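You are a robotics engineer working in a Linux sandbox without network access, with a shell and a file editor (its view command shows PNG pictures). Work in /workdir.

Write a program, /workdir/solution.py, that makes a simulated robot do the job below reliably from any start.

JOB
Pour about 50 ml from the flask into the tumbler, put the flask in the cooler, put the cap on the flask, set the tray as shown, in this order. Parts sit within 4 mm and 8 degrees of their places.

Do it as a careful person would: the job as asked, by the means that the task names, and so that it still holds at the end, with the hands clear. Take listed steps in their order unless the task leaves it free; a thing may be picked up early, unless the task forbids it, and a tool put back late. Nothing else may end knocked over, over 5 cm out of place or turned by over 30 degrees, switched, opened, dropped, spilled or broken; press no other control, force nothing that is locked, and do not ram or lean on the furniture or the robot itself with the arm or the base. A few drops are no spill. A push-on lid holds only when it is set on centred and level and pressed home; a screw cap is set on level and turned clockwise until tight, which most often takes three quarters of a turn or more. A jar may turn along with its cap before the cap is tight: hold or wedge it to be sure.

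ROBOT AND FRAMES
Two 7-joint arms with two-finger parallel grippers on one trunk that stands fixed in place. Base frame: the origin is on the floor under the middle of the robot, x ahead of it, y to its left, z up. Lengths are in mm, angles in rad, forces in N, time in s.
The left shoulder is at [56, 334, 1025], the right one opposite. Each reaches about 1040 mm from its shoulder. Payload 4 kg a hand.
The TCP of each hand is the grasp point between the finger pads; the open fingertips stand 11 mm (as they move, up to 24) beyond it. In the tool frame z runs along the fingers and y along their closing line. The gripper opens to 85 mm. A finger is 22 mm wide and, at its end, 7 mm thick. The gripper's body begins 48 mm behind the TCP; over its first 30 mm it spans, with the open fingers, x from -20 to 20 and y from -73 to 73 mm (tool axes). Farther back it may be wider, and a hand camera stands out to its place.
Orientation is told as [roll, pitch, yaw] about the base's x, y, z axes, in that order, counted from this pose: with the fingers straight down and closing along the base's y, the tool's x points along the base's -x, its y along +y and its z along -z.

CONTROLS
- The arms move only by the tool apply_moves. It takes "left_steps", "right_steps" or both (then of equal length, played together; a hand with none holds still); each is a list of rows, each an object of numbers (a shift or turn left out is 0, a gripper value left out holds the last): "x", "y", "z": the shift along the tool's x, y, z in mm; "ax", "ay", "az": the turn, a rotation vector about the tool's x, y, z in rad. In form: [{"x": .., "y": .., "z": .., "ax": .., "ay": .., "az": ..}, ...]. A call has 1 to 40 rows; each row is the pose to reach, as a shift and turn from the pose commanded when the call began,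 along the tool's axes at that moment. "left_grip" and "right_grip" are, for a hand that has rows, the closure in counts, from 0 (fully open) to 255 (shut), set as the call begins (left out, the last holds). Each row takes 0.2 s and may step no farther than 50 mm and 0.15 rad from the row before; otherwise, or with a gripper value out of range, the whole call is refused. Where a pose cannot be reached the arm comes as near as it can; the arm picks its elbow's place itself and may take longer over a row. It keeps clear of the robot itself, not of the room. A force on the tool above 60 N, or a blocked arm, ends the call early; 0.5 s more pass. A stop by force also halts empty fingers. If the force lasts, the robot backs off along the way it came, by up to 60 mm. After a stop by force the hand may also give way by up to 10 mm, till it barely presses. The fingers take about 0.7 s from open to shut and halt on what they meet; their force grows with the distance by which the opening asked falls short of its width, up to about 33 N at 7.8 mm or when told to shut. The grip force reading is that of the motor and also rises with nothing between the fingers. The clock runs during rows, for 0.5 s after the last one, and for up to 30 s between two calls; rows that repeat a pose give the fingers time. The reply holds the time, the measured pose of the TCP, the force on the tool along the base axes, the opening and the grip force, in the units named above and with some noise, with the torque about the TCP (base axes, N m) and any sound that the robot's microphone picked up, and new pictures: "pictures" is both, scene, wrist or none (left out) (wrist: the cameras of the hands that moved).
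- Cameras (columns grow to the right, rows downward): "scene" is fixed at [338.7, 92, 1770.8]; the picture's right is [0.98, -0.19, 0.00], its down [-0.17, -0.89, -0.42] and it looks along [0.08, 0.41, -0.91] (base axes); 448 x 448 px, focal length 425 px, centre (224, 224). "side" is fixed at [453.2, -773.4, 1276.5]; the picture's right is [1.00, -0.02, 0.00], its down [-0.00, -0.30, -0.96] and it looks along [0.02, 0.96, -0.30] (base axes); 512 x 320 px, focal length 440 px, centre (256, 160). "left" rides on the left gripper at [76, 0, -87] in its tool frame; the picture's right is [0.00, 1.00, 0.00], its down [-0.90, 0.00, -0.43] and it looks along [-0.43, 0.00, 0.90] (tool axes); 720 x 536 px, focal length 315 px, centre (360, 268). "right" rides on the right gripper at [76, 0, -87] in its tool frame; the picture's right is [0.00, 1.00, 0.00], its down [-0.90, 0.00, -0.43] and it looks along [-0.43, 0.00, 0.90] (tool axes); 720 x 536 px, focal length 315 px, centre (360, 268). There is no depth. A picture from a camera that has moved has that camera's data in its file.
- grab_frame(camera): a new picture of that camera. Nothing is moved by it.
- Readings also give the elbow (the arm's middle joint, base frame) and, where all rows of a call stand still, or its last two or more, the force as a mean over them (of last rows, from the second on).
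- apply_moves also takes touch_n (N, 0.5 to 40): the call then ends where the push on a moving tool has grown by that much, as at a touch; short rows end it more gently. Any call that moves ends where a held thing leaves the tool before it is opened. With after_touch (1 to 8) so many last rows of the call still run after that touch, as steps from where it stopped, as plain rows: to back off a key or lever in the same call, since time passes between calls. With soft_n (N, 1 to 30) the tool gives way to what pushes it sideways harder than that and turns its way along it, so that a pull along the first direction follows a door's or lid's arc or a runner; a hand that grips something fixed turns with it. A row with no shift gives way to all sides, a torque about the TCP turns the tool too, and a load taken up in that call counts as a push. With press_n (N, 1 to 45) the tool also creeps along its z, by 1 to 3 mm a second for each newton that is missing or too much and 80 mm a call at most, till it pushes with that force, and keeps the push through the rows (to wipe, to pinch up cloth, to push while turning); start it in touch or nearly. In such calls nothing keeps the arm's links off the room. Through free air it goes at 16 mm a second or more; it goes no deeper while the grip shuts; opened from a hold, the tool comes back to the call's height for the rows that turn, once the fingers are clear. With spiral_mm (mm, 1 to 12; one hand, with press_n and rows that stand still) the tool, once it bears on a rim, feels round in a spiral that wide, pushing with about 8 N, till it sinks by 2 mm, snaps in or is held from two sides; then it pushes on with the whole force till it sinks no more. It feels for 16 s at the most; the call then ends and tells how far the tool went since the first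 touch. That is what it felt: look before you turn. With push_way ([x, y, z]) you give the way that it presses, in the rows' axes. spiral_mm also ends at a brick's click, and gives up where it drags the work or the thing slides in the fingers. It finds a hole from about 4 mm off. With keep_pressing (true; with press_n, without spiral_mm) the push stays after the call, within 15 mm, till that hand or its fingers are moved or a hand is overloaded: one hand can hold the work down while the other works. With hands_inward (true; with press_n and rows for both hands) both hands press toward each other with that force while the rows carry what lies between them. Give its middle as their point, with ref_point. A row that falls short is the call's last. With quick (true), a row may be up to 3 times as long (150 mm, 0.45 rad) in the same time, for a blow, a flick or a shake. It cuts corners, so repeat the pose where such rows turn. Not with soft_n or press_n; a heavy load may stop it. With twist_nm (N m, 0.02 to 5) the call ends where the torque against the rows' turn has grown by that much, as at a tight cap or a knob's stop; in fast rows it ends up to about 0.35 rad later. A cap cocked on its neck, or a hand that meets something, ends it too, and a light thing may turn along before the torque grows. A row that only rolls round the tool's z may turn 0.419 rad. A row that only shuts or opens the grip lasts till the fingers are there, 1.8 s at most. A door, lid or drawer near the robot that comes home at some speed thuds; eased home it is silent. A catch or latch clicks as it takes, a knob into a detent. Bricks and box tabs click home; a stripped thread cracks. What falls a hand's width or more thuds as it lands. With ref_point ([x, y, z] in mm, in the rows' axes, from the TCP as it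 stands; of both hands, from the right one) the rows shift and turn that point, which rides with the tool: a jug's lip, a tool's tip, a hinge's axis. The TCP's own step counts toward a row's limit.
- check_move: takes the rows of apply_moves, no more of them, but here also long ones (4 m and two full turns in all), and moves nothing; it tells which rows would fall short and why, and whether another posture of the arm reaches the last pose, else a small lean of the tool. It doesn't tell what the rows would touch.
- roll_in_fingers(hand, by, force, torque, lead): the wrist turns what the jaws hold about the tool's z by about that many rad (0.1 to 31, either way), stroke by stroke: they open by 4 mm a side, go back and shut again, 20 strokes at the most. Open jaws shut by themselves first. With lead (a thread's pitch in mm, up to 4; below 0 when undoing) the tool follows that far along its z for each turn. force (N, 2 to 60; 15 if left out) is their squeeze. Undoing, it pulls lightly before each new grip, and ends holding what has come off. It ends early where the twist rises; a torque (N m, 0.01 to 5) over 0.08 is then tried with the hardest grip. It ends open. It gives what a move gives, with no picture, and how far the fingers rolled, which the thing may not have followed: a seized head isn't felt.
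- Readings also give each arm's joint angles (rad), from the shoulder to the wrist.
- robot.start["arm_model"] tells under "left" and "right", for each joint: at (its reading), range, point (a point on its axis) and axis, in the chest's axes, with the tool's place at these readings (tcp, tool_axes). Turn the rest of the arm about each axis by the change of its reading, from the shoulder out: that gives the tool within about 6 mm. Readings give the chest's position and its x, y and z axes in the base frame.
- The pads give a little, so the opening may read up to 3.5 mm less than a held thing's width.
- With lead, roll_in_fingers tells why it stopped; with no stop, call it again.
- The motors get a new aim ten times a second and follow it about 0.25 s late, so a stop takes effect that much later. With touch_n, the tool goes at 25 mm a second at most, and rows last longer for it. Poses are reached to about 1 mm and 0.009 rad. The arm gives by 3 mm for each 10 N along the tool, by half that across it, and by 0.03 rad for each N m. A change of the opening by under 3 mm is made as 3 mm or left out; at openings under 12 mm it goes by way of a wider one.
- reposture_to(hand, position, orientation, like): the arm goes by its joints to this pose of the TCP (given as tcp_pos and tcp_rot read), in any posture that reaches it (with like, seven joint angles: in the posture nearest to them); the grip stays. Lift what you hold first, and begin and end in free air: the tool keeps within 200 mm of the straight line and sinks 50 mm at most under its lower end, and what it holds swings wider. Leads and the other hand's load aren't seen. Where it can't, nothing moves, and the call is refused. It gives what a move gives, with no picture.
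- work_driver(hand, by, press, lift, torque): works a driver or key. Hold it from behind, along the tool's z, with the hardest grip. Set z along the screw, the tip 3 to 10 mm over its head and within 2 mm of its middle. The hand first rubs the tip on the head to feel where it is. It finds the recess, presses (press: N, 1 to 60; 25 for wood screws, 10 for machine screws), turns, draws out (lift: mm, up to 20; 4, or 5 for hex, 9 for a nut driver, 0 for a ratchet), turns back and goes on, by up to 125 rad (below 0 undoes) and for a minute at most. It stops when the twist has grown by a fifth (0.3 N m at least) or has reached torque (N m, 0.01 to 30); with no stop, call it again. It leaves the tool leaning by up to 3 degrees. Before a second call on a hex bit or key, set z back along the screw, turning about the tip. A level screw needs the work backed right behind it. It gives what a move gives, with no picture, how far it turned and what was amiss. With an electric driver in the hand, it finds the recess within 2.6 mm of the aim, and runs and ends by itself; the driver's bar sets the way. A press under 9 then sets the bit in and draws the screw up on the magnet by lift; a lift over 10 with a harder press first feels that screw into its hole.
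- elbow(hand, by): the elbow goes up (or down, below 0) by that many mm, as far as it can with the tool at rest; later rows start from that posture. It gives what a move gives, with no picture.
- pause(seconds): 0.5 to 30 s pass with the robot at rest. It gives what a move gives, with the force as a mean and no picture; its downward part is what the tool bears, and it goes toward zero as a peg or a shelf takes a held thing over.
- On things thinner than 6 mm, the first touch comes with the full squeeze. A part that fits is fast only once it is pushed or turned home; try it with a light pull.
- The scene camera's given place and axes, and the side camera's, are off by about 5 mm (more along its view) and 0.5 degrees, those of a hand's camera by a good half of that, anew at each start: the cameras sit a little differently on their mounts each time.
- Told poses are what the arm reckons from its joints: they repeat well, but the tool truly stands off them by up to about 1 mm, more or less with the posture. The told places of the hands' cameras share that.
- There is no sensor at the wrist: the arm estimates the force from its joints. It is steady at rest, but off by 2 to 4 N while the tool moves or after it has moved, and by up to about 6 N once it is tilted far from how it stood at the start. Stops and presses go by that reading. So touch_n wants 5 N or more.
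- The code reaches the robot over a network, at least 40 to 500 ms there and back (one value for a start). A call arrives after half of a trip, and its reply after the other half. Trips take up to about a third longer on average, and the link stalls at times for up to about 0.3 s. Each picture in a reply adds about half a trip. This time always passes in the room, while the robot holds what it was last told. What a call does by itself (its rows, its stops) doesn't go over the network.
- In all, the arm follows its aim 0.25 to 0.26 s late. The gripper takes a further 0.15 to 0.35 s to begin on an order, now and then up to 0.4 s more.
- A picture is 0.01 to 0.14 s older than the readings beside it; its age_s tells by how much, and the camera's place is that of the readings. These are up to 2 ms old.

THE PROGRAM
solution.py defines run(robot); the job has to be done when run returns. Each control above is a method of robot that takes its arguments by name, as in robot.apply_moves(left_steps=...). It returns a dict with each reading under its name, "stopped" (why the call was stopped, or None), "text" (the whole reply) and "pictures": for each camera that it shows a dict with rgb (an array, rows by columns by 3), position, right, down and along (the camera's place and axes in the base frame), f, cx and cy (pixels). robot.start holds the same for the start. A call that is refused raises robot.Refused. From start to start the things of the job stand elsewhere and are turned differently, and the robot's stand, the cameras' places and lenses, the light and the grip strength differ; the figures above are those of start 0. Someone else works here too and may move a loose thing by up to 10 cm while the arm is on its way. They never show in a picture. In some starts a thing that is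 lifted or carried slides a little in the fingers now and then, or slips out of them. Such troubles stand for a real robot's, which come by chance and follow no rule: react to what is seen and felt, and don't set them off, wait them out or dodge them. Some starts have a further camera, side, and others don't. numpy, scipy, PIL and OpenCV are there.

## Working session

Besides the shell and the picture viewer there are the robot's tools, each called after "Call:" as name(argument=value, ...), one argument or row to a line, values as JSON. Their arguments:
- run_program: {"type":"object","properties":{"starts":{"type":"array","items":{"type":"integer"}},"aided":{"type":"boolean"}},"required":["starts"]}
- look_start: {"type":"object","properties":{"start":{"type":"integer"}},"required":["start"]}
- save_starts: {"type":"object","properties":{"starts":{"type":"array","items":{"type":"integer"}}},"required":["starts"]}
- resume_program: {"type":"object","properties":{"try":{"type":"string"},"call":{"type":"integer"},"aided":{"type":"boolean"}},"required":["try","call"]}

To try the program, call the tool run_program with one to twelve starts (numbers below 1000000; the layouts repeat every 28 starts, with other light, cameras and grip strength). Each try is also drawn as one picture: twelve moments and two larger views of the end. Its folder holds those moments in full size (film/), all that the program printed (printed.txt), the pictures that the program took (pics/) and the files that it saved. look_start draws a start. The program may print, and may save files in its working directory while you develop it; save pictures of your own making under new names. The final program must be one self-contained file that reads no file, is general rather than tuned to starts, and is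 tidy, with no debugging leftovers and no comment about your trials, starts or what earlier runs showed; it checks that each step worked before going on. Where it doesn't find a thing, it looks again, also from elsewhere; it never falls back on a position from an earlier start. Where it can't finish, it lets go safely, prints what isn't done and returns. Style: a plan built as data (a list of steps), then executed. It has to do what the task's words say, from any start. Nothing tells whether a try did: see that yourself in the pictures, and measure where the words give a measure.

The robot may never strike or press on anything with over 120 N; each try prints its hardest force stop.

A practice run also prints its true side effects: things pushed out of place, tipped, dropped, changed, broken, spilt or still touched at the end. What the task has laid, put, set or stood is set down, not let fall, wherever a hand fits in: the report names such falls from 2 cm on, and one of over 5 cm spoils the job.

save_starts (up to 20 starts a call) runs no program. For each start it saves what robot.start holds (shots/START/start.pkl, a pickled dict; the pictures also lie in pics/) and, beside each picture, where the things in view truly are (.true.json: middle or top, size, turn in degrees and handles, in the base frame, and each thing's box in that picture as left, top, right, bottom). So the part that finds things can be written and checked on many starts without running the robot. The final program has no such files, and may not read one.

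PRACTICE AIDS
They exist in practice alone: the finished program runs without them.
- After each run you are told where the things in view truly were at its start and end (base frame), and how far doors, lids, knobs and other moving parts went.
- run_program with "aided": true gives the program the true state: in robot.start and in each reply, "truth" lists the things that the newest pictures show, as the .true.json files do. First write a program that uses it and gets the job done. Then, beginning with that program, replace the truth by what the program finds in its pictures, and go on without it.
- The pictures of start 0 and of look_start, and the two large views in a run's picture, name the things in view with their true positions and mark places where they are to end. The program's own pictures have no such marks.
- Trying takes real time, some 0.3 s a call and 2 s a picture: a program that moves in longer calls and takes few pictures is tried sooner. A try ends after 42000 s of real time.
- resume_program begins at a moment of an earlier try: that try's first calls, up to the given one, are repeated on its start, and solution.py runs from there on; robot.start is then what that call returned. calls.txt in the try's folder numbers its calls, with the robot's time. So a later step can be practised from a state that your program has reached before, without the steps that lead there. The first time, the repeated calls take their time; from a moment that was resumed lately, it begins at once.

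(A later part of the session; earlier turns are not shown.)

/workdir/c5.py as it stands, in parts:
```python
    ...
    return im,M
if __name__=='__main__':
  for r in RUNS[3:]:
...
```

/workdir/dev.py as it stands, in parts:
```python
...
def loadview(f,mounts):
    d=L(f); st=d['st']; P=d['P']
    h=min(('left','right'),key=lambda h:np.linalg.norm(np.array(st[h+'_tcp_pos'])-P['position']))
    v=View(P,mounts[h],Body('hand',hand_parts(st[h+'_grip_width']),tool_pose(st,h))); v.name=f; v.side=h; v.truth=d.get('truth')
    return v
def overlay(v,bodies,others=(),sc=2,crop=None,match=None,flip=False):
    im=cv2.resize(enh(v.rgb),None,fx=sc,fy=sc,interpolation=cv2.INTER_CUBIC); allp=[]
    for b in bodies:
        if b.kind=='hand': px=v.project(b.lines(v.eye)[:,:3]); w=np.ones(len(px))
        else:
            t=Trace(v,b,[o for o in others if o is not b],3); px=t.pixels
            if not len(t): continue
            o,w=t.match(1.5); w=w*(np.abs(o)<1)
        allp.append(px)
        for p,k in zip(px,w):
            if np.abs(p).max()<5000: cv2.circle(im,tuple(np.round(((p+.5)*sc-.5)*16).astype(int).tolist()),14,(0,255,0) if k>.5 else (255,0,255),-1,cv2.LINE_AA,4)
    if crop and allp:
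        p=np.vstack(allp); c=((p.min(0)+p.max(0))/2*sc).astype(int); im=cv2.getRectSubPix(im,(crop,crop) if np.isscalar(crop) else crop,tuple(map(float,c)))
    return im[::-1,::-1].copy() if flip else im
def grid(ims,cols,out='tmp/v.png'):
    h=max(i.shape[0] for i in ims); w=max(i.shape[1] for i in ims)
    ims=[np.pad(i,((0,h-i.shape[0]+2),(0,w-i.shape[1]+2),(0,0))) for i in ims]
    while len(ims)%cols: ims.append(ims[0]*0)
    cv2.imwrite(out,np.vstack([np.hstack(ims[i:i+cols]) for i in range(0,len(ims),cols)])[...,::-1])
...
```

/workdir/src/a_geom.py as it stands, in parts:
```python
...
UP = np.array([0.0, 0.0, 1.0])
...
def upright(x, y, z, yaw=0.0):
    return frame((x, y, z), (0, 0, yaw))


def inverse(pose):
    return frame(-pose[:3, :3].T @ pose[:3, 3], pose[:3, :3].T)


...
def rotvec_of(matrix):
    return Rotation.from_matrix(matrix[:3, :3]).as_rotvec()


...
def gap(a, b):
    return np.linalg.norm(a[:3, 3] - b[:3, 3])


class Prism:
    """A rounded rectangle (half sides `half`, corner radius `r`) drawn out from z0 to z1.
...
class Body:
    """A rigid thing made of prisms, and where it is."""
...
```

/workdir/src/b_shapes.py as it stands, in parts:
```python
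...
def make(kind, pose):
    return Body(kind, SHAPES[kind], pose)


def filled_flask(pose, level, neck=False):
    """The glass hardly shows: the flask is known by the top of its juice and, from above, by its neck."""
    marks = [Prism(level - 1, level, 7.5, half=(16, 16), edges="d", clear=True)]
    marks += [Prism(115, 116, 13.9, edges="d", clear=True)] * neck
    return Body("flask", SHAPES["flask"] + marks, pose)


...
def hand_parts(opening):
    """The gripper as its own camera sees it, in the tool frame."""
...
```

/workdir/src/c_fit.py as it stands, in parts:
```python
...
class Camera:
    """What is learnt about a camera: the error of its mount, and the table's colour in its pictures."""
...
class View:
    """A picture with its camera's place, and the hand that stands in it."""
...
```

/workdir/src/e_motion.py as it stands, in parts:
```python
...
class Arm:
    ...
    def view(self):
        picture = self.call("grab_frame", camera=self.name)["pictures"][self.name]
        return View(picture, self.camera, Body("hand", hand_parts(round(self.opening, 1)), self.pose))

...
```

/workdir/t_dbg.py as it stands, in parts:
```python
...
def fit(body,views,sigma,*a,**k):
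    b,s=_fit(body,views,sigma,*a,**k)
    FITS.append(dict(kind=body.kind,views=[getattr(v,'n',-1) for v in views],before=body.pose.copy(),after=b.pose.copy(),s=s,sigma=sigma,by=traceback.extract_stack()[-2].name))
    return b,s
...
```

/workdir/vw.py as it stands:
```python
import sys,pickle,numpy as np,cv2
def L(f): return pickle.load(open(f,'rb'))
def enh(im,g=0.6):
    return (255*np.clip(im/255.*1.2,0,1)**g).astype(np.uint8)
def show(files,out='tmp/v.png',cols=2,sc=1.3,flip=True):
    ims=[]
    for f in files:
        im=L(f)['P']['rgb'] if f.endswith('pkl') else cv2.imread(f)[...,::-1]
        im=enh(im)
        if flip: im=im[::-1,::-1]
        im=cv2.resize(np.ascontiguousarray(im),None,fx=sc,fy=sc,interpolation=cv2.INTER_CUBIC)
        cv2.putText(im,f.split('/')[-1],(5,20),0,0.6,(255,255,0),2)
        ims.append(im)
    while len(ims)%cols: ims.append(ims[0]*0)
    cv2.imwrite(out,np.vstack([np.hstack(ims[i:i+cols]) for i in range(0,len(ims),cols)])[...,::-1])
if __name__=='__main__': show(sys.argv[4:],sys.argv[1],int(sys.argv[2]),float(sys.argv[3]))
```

View /workdir/runs/010_start3/film.png

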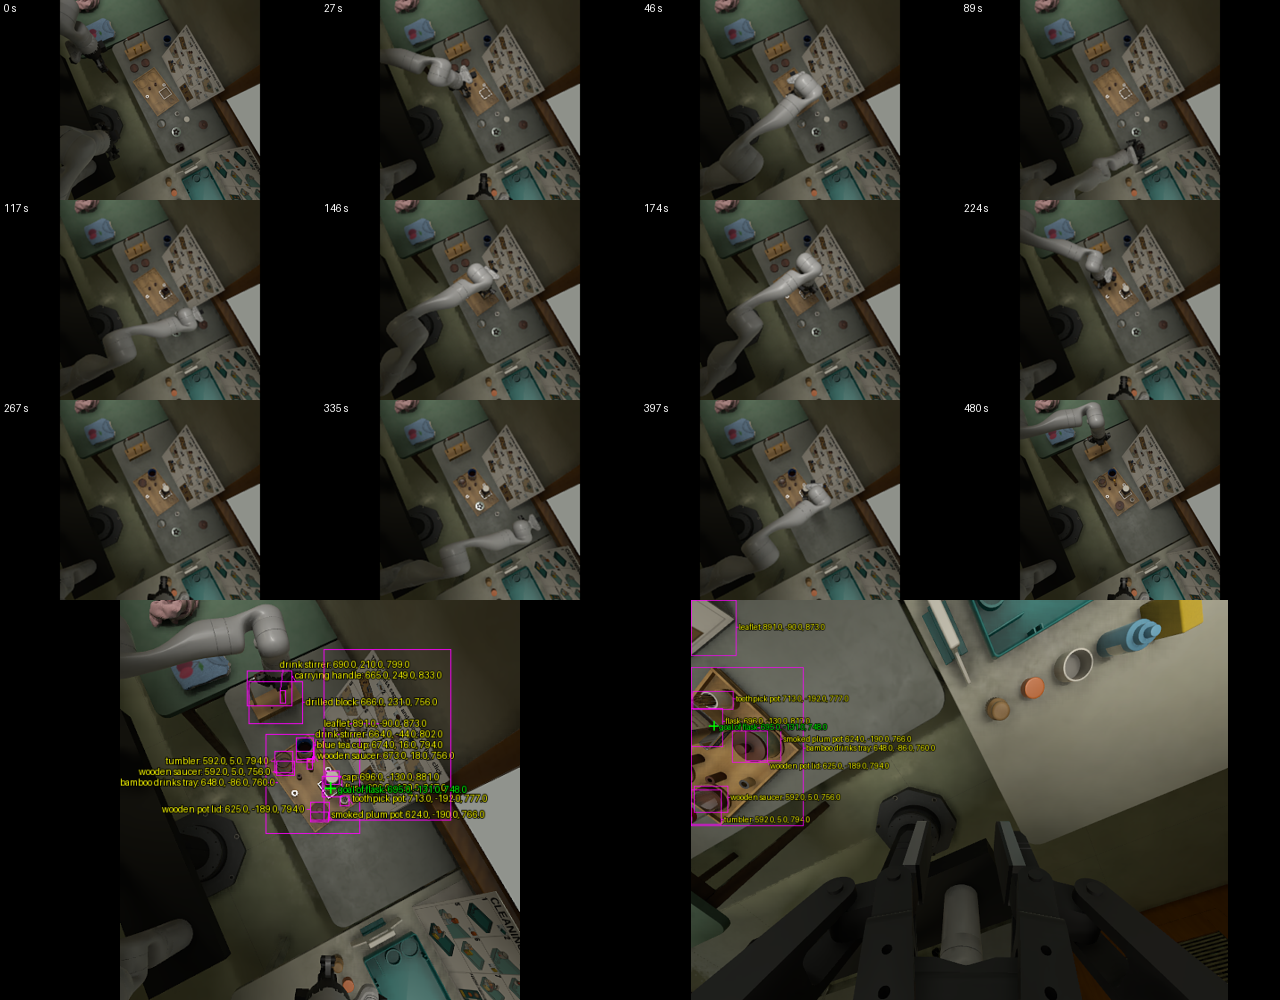

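```bash
cd /workdir && cat > lg.py <<'E'
from dev import *
import sys
np.set_printoptions(precision=1)
class Dbg:
    def __init__(s,r):
        s.r=r; d=L(f'runs/{r}/dbg.pkl'); s.log,s.views,s.fits=d['log'],d['views'],d['fits']
    def view(s,i):
        e=s.views[i]; c=Camera(); c.mount=e['mount']; c.grey=e['grey']; T=e['told']
        v=View(dict(rgb=cv2.imdecode(e['png'],1),position=T[:3,3],right=T[:3,0],down=T[:3,1],along=T[:3,2],f=e['f'],cx=e['centre'][0]+.5,cy=e['centre'][1]+.5),c,Body('hand',hand_parts(round(e['open'],1)),e['hand']))
        v.things=[s.body(k,p,e) for k,p in e['things']]; v.held=e['held'] and s.body(e['held'][0],e['hand']@e['held'][1],e); return v
    def body(s,k,p,e): return filled_flask(p,e['level']) if k=='flask' else make(k,p)
    def show(s,a,b):
        for e in s.log[a:b]:
            by=[x for x in e['by'] if x not in('play','follow','call','view','<module>')][-2:]
            o=f"{e['n']} {e['arm'][0]} {'/'.join(by)} "
            if e['control']=='grab_frame':
                i=[k for k,v in enumerate(s.views) if v['n']==e['n']]; o+=f'view{i}'
                for f in s.fits:
                    if f['views']==i: d=inverse(f['before'])@f['after']; o+=f" {f['kind']} {f['s']:.2f} {f['after'][:3,3]-f['before'][:3,3]} {np.degrees(np.linalg.norm(rotvec_of(d))):.1f}d"
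            else: o+=f"{e['control'] if e['control']!='apply_moves' else ''} {e['opt'] or ''} {e['pose'][:3,3]} w{e['open']} F{e['force']} {e['extra'] or ''}"
            print(o)
    def pics(s,idx,cols=3,sc=.9,crop=None,over=True):
        ims=[]
        for i in idx:
            v=s.view(i); F=[f for f in s.fits if f['views']==[i]]
            B=[s.body(f['kind'],f['after'],s.views[i]) for f in F if f['kind']!='tray'][-1:] if over else []
            im=overlay(v,B,[t for t in v.things if not B or gap(t.pose,B[0].pose)>9],sc=sc,crop=crop,flip=True); cv2.putText(im,str(i),(5,20),0,.7,(255,255,0),2); ims.append(im)
        grid(ims,cols)
if __name__=='__main__':
    D=Dbg(sys.argv[1]); a=list(map(int,sys.argv[2:]))
    for x,y in zip(a[::2],a[1::2]): D.show(x,y)
E
python3 lg.py 010_start3 20 84 238 252; python3 -c "
from lg import *
D=Dbg('010_start3'); print({t for e in D.log for t in e['tail'] if len(t)<200 and not t.startswith(('picture','[','{'))}.__repr__()[:1500])"
```

```text
20 r survey/look view[8]
21 r look/go  {'right_grip': 2} [ 716.6 -326.5  975.4] w85.2 F[-0.2, 0.3, 0.0] 
22 r survey/look view[9]
23 r take/go  {'right_grip': 70} [ 616.7 -473.9  913.5] w62.3 F[-0.3, 1.5, -1.3] 
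24 r run/take view[10] flask 0.50 [ 1.3 -1.8  0. ] 1.1d
25 r take/move   [ 616.8 -476.3  913.6] w62.3 F[0.4, 1.1, -1.0] 
26 r take/move  {'touch_n': 8} [ 617.  -476.5  819. ] w62.3 F[0.4, 2.1, -0.6] 
27 r run/take view[11] flask 0.43 [ 0.3  0.2 -0.1] 0.8d
28 r take/grip  {'right_grip': 254} [ 616.8 -476.4  819.3] w48.4 F[0.3, 1.8, -0.5] 
29 r take/watch view[12] flask 0.24 [ 0.1 -0.2 -0. ] 0.0d flask 0.43 [-1.8  0.6 -3.8] 2.0d
30 r take/move   [ 617.7 -476.   837.2] w48.4 F[-0.1, 1.1, -3.6] 
31 r seat/go   [ 692.  -131.4  875. ] w48.4 F[0.3, 1.7, -2.9] 
32 r seat/watch view[13] flask 0.37 [0.4 0.4 0.1] 0.1d flask 0.41 [-5.3  0.4 -3.4] 2.8d tray 0.67 [-0.1  0.2  0. ] 0.0d
33 r seat/move   [ 691.7 -131.9  867.7] w48.4 F[0.6, 2.6, -3.4] 
34 r seat/watch view[14] flask 0.37 [0.1 0.3 0.2] 0.1d flask 0.43 [-6.  -0.5 -5.9] 4.1d tray 0.71 [-0.1 -0.   0.1] 0.0d
35 r seat/move   [ 692.  -131.3  864.7] w48.4 F[0.2, 2.6, -3.2] 
36 r seat/move  {'touch_n': 6} [ 692.5 -131.2  829.7] w48.4 F[1.2, 1.3, -3.4] 
37 r seat/watch view[15] flask 0.44 [-0.3  0.   0. ] 0.0d flask 0.44 [-2.8 -0.4  0.5] 0.5d
38 r seat/grip  {'right_grip': 82} [ 692.7 -131.6  829.9] w57.7 F[0.0, 1.8, -1.1] 
39 r seat/move   [ 692.2 -131.6  925.4] w57.7 F[0.8, 1.5, -1.7] 
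40 r run/seat view[16] flask 0.51 [ 0.2  0.7 -0. ] 0.4d
41 r take/go  {'right_grip': 109} [ 741.4 -344.7  795.1] w48.4 F[0.1, -1.4, -0.4] 
42 r run/take view[17] cap 0.62 [0.4 0.2 0. ] 0.0d
43 r take/move   [ 742.  -343.9  795.7] w48.4 F[0.2, -0.2, -1.2] 
44 r take/move  {'touch_n': 8} [ 741.4 -343.8  768.5] w48.4 F[-0.3, -0.1, -0.1] 
45 r run/take view[18] cap 0.64 [0.  0.5 0.1] 0.0d
46 r take/grip  {'right_grip': 254} [ 741.9 -344.2  769. ] w36.9 F[1.7, 0.1, 1.4] 
47 r take/watch view[19] cap 0.63 [-0.4  0.5  0.1] 0.1d cap 0.67 [-0.7  0.7 -0.4] 0.5d
48 r take/move   [ 741.7 -344.   786.4] w36.9 F[0.1, -0.2, -1.4] 
49 r seat/go   [ 694.6 -130.2  925.7] w36.9 F[0.8, 1.0, -1.6] 
50 r seat/watch view[20] cap 0.53 [ 0.  -0.1 -0.2] 0.1d cap 0.64 [-0.2  0.1 -1. ] 0.9d tray 0.86 [ 0.1  0.1 -0.3] 0.0d
51 r seat/move   [ 695.  -129.8  919. ] w36.9 F[0.1, 1.7, -0.6] 
52 r seat/watch view[21] cap 0.69 [-0.1 -0.1  0.2] 0.1d cap 0.70 [ 0.  -0.1  0.6] 0.2d tray 0.85 [ 0.1 -0.1  0.1] 0.0d
53 r seat/move   [ 695.  -129.6  915.9] w36.9 F[-0.3, -0.7, -1.6] 
54 r seat/move  {'touch_n': 6} [ 695.8 -129.4  915.4] w36.9 F[0.1, -0.4, -0.4] {'stopped': "stopped in row 6 (right hand): the force on the tool changed by as much as was asked; the commanded pose now lies on the row's line, as far along as the tool got", 'stopped in row 6 (right hand)': "the force on the tool changed by as much as was asked; the commanded pose now lies on the row's line, as far along as the tool got"}
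55 r seat/watch view[22] cap 0.70 [ 0.4  0.1 -0.2] 0.2d cap 0.69 [ 0.5  0.1 -0.3] 0.9d
56 r seat/move   [ 694.3 -130.1  918.1] w36.9 F[0.5, -1.0, -1.1] 
57 r seat/watch view[23] cap 0.71 [-0.2 -0.1  0.2] 0.1d cap 0.71 [-0.2 -0.1  0.4] 0.2d tray 0.85 [-0.1 -0.   0.1] 0.0d
58 r seat/move   [ 694.3 -130.3  919.1] w36.9 F[-0.6, -0.5, -1.3] 
59 r seat/watch view[24] cap 0.72 [ 0.1 -0.   0. ] 0.1d cap 0.71 [0.3 0.  0.3] 0.4d tray 0.85 [ 0.  -0.  -0.1] 0.0d
60 r seat/move   [ 694.4 -130.1  915.6] w36.9 F[1.1, -0.2, -0.9] 
61 r seat/move  {'touch_n': 6} [ 694.8 -130.   914.9] w36.9 F[0.5, -0.4, -1.6] {'stopped': "stopped in row 6 (right hand): the force on the tool changed by as much as was asked; the commanded pose now lies on the row's line, as far along as the tool got", 'stopped in row 6 (right hand)': "the force on the tool changed by as much as was asked; the commanded pose now lies on the row's line, as far along as the tool got"}
62 r seat/watch view[25] cap 0.70 [ 0.1  0.2 -0. ] 0.1d cap 0.71 [0.2 0.2 0. ] 0.3d
63 r seat/move   [ 695.1 -130.7  919.8] w36.9 F[0.0, -0.5, -0.1] 
64 r seat/watch view[26] cap 0.66 [-0.1  0.1 -0.1] 0.0d cap 0.66 [-0.2  0.1 -0.3] 0.1d tray 0.86 [0.1 0.1 0.2] 0.0d
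65 r seat/move   [ 694.9 -130.5  919.6] w36.9 F[-0.1, -0.4, -0.1] 
66 r seat/watch view[27] cap 0.65 [ 0.1 -0.2 -0. ] 0.0d cap 0.65 [ 0.  -0.2 -0.1] 0.3d tray 0.85 [ 0.1 -0.   0. ] 0.0d
67 r seat/move   [ 695.5 -129.3  915.8] w36.9 F[-1.1, -0.6, -1.1] 
68 r seat/move  {'touch_n': 6} [ 695.7 -129.9  903. ] w36.9 F[0.6, -1.5, 3.3] 
69 r seat/watch view[28] cap 0.72 [-0.1 -0.   0.1] 0.0d cap 0.72 [-0.1 -0.   0.1] 0.1d
70 r seat/grip  {'right_grip': 121} [ 695.5 -130.   903.1] w45.0 F[0.9, -1.6, -1.3] 
71 r seat/move   [ 694.8 -129.8  926.1] w45.0 F[0.0, -0.5, -1.6] 
72 r run/seat view[29] cap 0.66 [-0.  -0.2 -0. ] 0.0d
73 r press/grip  {'right_grip': 254} [ 694.7 -129.9  925.6] w0.0 F[0.0, -0.5, -1.6] 
74 r press/go   [ 695.  -129.5  925.2] w0.0 F[0.2, 0.1, -0.7] 
75 r press/move  {'touch_n': 6} [ 695.4 -129.5  914.2] w0.0 F[-0.1, -1.8, 3.6] 
76 r run/press  {'press_n': 15} [ 695.6 -129.8  913.1] w0.0 F[-1.9, -2.7, 15.0] {'heard': 'snap'}
77 r run/press  {'press_n': 30} [ 697.3 -129.2  913. ] w0.0 F[-4.7, -2.3, 29.9] 
78 r run/press  {'press_n': 45} [ 698.1 -129.1  913. ] w0.0 F[-8.0, -3.7, 45.0] 
79 r press/move   [ 696.5 -129.6  913.1] w0.0 F[-0.9, -0.7, 5.3] 
80 r press/grip  {'right_grip': 76} [ 696.3 -129.6  912.8] w60.1 F[0.1, -1.2, -0.3] 
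81 r run/press view[30] cap 0.69 [ 1.3  0.3 -0.1] 0.0d
82 r go/go   [ 460.9 -543.5 1132.9] w60.1 F[0.3, -1.4, -2.6] 
83 l take/go  {'left_grip': 48} [674.8 129.  790.7] w69.1 F[-0.5, 0.9, 0.7] 
238 l go/lift_elbow elbow {'hand': 'left', 'by': 31.605992853833186} [665.6 -44.7 894.3] w20.5 F[0.2, -0.5, 0.4] 
239 l take/go  {'left_grip': 182} [690.5 210.5 891. ] w24.5 F[-0.3, 0.4, 1.0] 
240 l run/take view[88] stirrer 0.74 [ 0.2  0.1 -0. ] 0.3d
241 l take/move   [691.1 209.6 891.4] w24.5 F[0.1, 0.5, 1.4] 
242 l take/move  {'touch_n': 8} [691.4 210.  857.6] w24.5 F[0.1, 0.2, 0.5] 
243 l run/take view[89] stirrer 0.00 [0. 0. 0.] 0.0d
244 l take/move   [691.5 209.8 891.8] w24.5 F[1.0, 0.3, 0.8] 
245 l take/go  {'left_grip': 182} [691.4 209.8 891.6] w24.5 F[1.0, 0.2, 0.7] 
246 l run/take view[90] stirrer 0.71 [-0.1 -0.2 -0. ] 0.1d
247 l take/move   [692.  210.4 891. ] w24.5 F[0.4, -0.2, 1.7] 
248 l take/move  {'touch_n': 8} [691.6 209.8 857.7] w24.5 F[0.4, 0.0, 2.0] 
249 l run/take view[91] stirrer 0.00 [0. 0. 0.] 0.0d
250 l take/move   [692.  210.5 892. ] w24.5 F[0.4, -0.5, 0.1] 
251 l take/go  {'left_grip': 182} [691.9 210.4 891.6] w24.5 F[0.3, -0.4, 0.1] 
{'heard: snap', 'taken', "stopped in row 6 (right hand): the force on the tool changed by as much as was asked; the commanded pose now lies on the row's line, as far along as the tool got", "stopped in row 10 (right hand): the force on the tool changed by as much as was asked; the commanded pose now lies on the row's line, as far along as the tool got"}
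```

```bash
cd /workdir && python3 - <<'E'
from lg import *
D=Dbg('010_start3')
idx=[i for i,v in enumerate(D.views) if v['held']]
first={}
for i in idx: first.setdefault(D.views[i]['held'][0],[]).append(i)
print(first)
D.pics([12,16,21,30]+[first[k][2] for k in ('saucer','cup','tumbler','pot','lid','picks','stirrer')]+[89],4,1.5,480)
E
```

```text
{'flask': [12, 13, 14, 15], 'cap': [19, 20, 21, 22, 23, 24, 25, 26, 27, 28], 'saucer': [33, 34, 35, 36, 40, 41, 42, 43], 'cup': [47, 48, 49, 50], 'tumbler': [54, 55, 56, 57], 'pot': [61, 62, 63, 64], 'lid': [68, 69, 70, 71], 'picks': [76, 77, 78, 79], 'stirrer': [83, 84, 85, 86]}
```

View /workdir/tmp/v.png

```text
read_image /workdir/tmp/v.png failed: ret.returncode=1, ret.stderr=b'convert: the picture is 4328x2418 pixels; each side may be at most 4096\n'
```

```bash
cd /workdir && python3 - <<'E'
s=open('dev.py').read()
s=s.replace("    if crop and allp:\n        p=np.vstack(allp);","    if crop:\n        p=np.vstack(allp or [np.array([[360,280.]])]);")
open('dev.py','w').write(s)
from lg import *
D=Dbg('010_start3')
D.pics([12,16,21,30,35,49,56,63,70,78,85,89],4,1.5,480)
E
```

```text
(no output)
```

View /workdir/tmp/v.png

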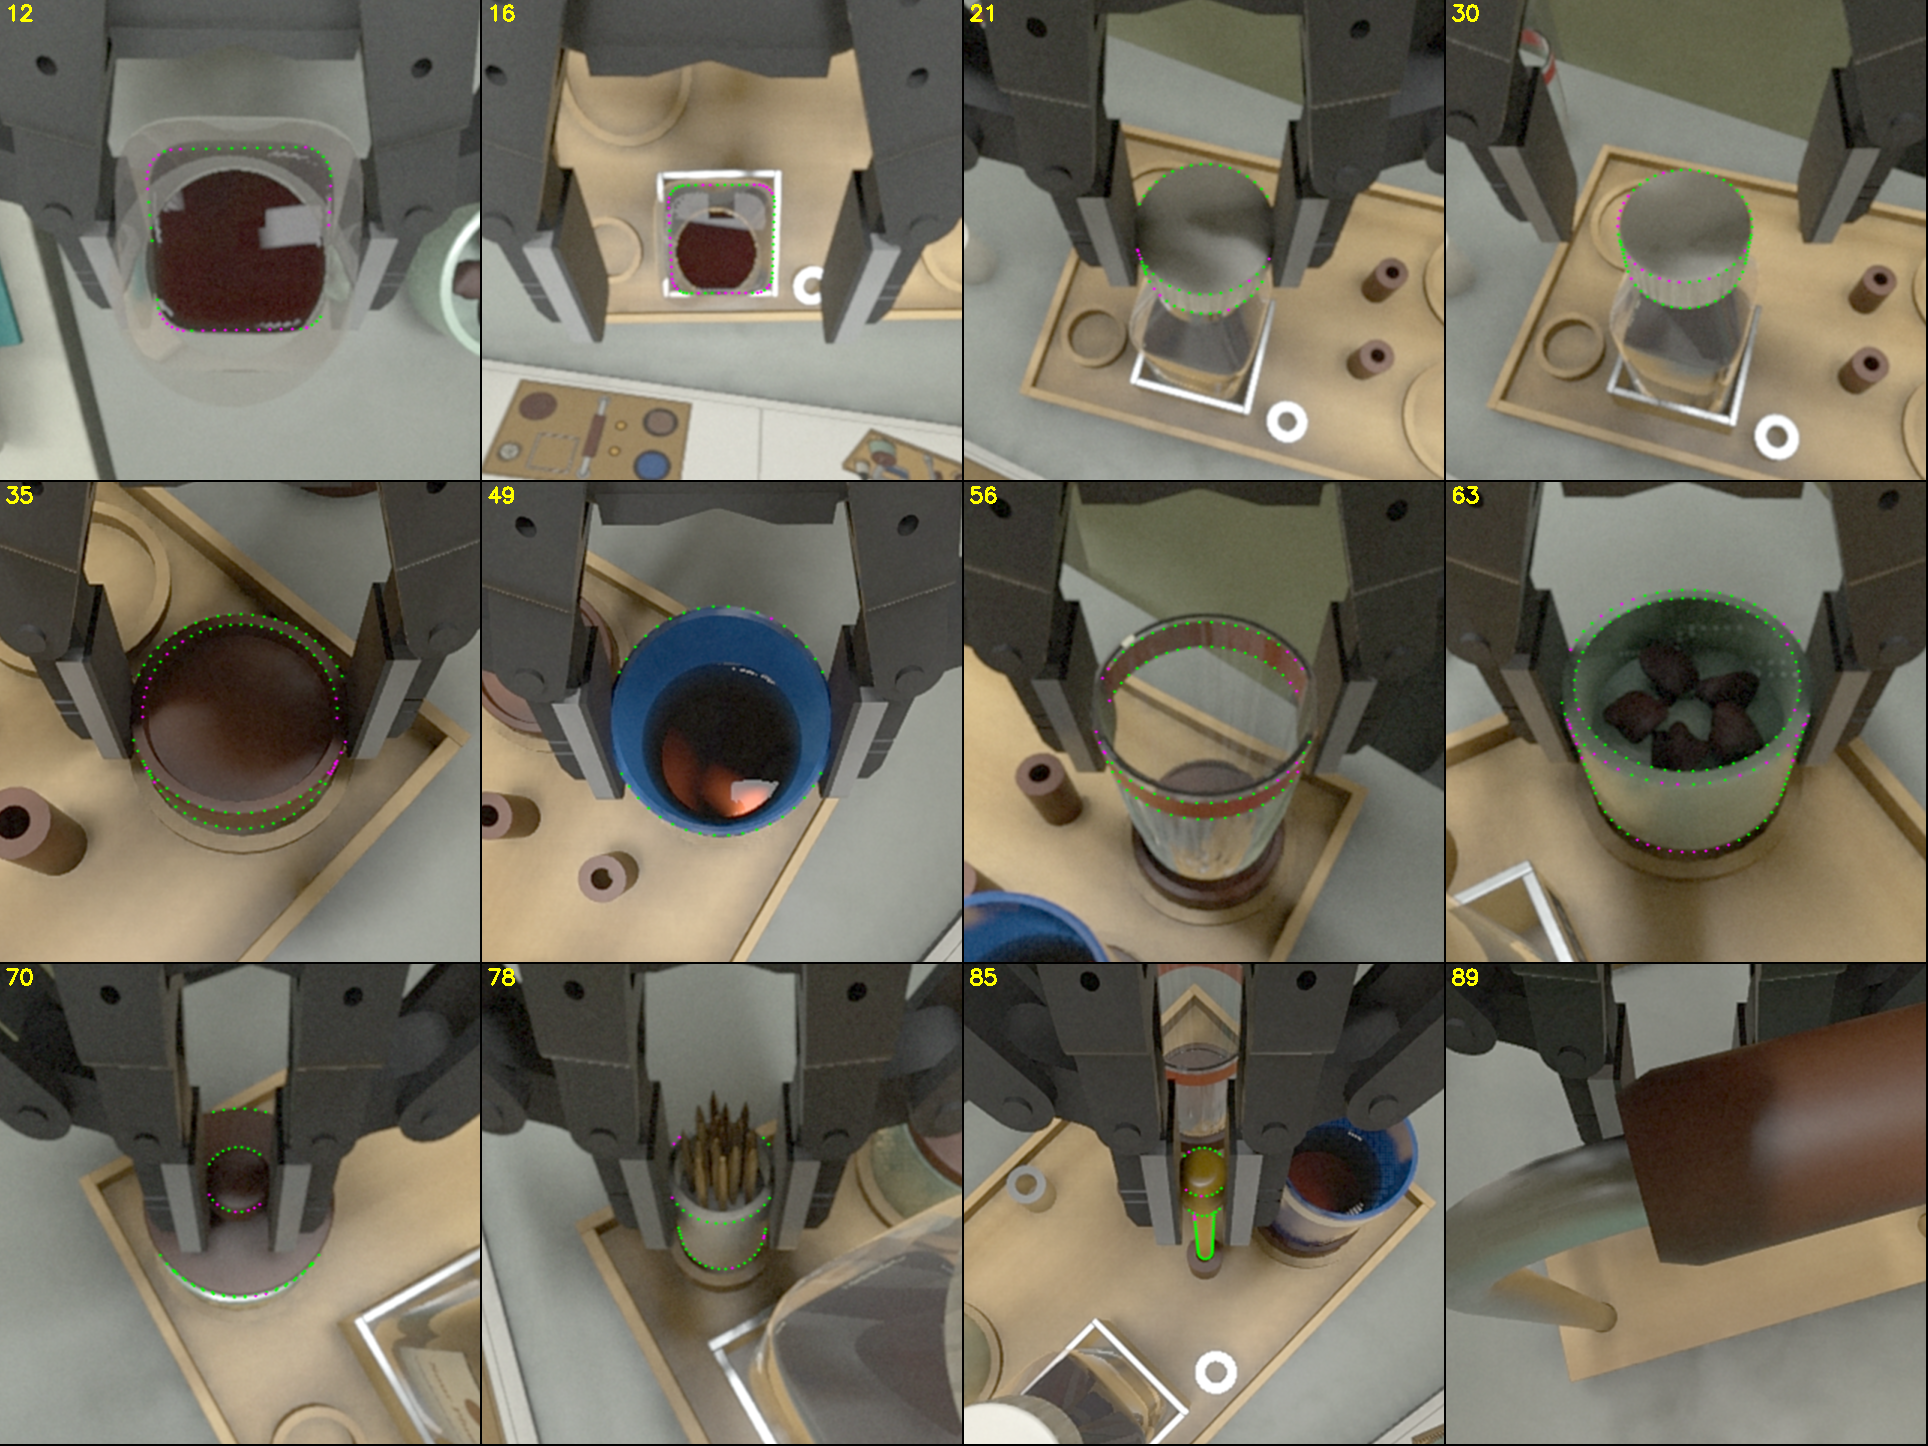

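```bash
cd /workdir && cat > c8.py <<'E'
from lg import *
np.set_printoptions(precision=2)
D=Dbg('010_start3')
m={h:Camera() for h in('left','right')}
for h,x in L('tmp/ba.pkl')[0].items(): m[h].mount=x
def one(p,pose): return Body('f',[p],pose)
sets=[([D.view(10),D.view(11)],upright(617,-476,740,np.radians(-7))),([D.view(15),D.view(16)],upright(696,-130,748,np.radians(7))),([loadview(f'runs/006_start6/f{i}.pkl',m) for i in(0,1,2)],upright(556,-337.5,740,np.radians(-29)))]
ims=[]
for V,pose in sets:
    for r in (13,13.5,14):
        b,s=fit(one(Prism(115,116,r,edges='d',clear=True),pose),V,(2,2,3,0,0,0),reach=3.); print('neck',r,b.pos-pose[:3,3],'%.2f'%s,end=' | ')
    print()
    b,s=fit(one(Prism(115,116,13.9,edges='d',clear=True),pose),V,(2,2,0,0,0,0),reach=3.); pose=b.pose
    for v in V[-2:]:
        B=[one(Prism(115,116,13.9,edges='d',clear=True),pose),one(Prism(137,138,14,edges='t',clear=True),pose),one(Prism(87,88,9,half=(16,16),edges='t',clear=True),pose)]
        k=np.linalg.norm(v.eye-pose[:3,3]-UP*100)/45
        v.rgb=np.clip((v.rgb.astype(float)-40)*1.5,0,255).astype(np.uint8)
        ims.append(overlay(v,B,sc=k,crop=620,flip=True))
grid(ims,3)
E
python3 c8.py
```

```text
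neck 13 [-0.27  1.23  5.06] 0.39 | neck 13.5 [0.08 0.69 5.71] 0.65 | neck 14 [0.25 0.49 0.91] 0.59 | 
neck 13 [-1.08 -0.46 -0.53] 0.40 | neck 13.5 [-0.96 -0.78 -1.94] 0.45 | neck 14 [-0.32 -0.76 -3.93] 0.44 | 
neck 13 [ 1.65 -1.01  1.9 ] 0.34 | neck 13.5 [ 1.84 -1.36 -0.11] 0.35 | neck 14 [-0.19 -0.19  3.8 ] 0.41 | 
```

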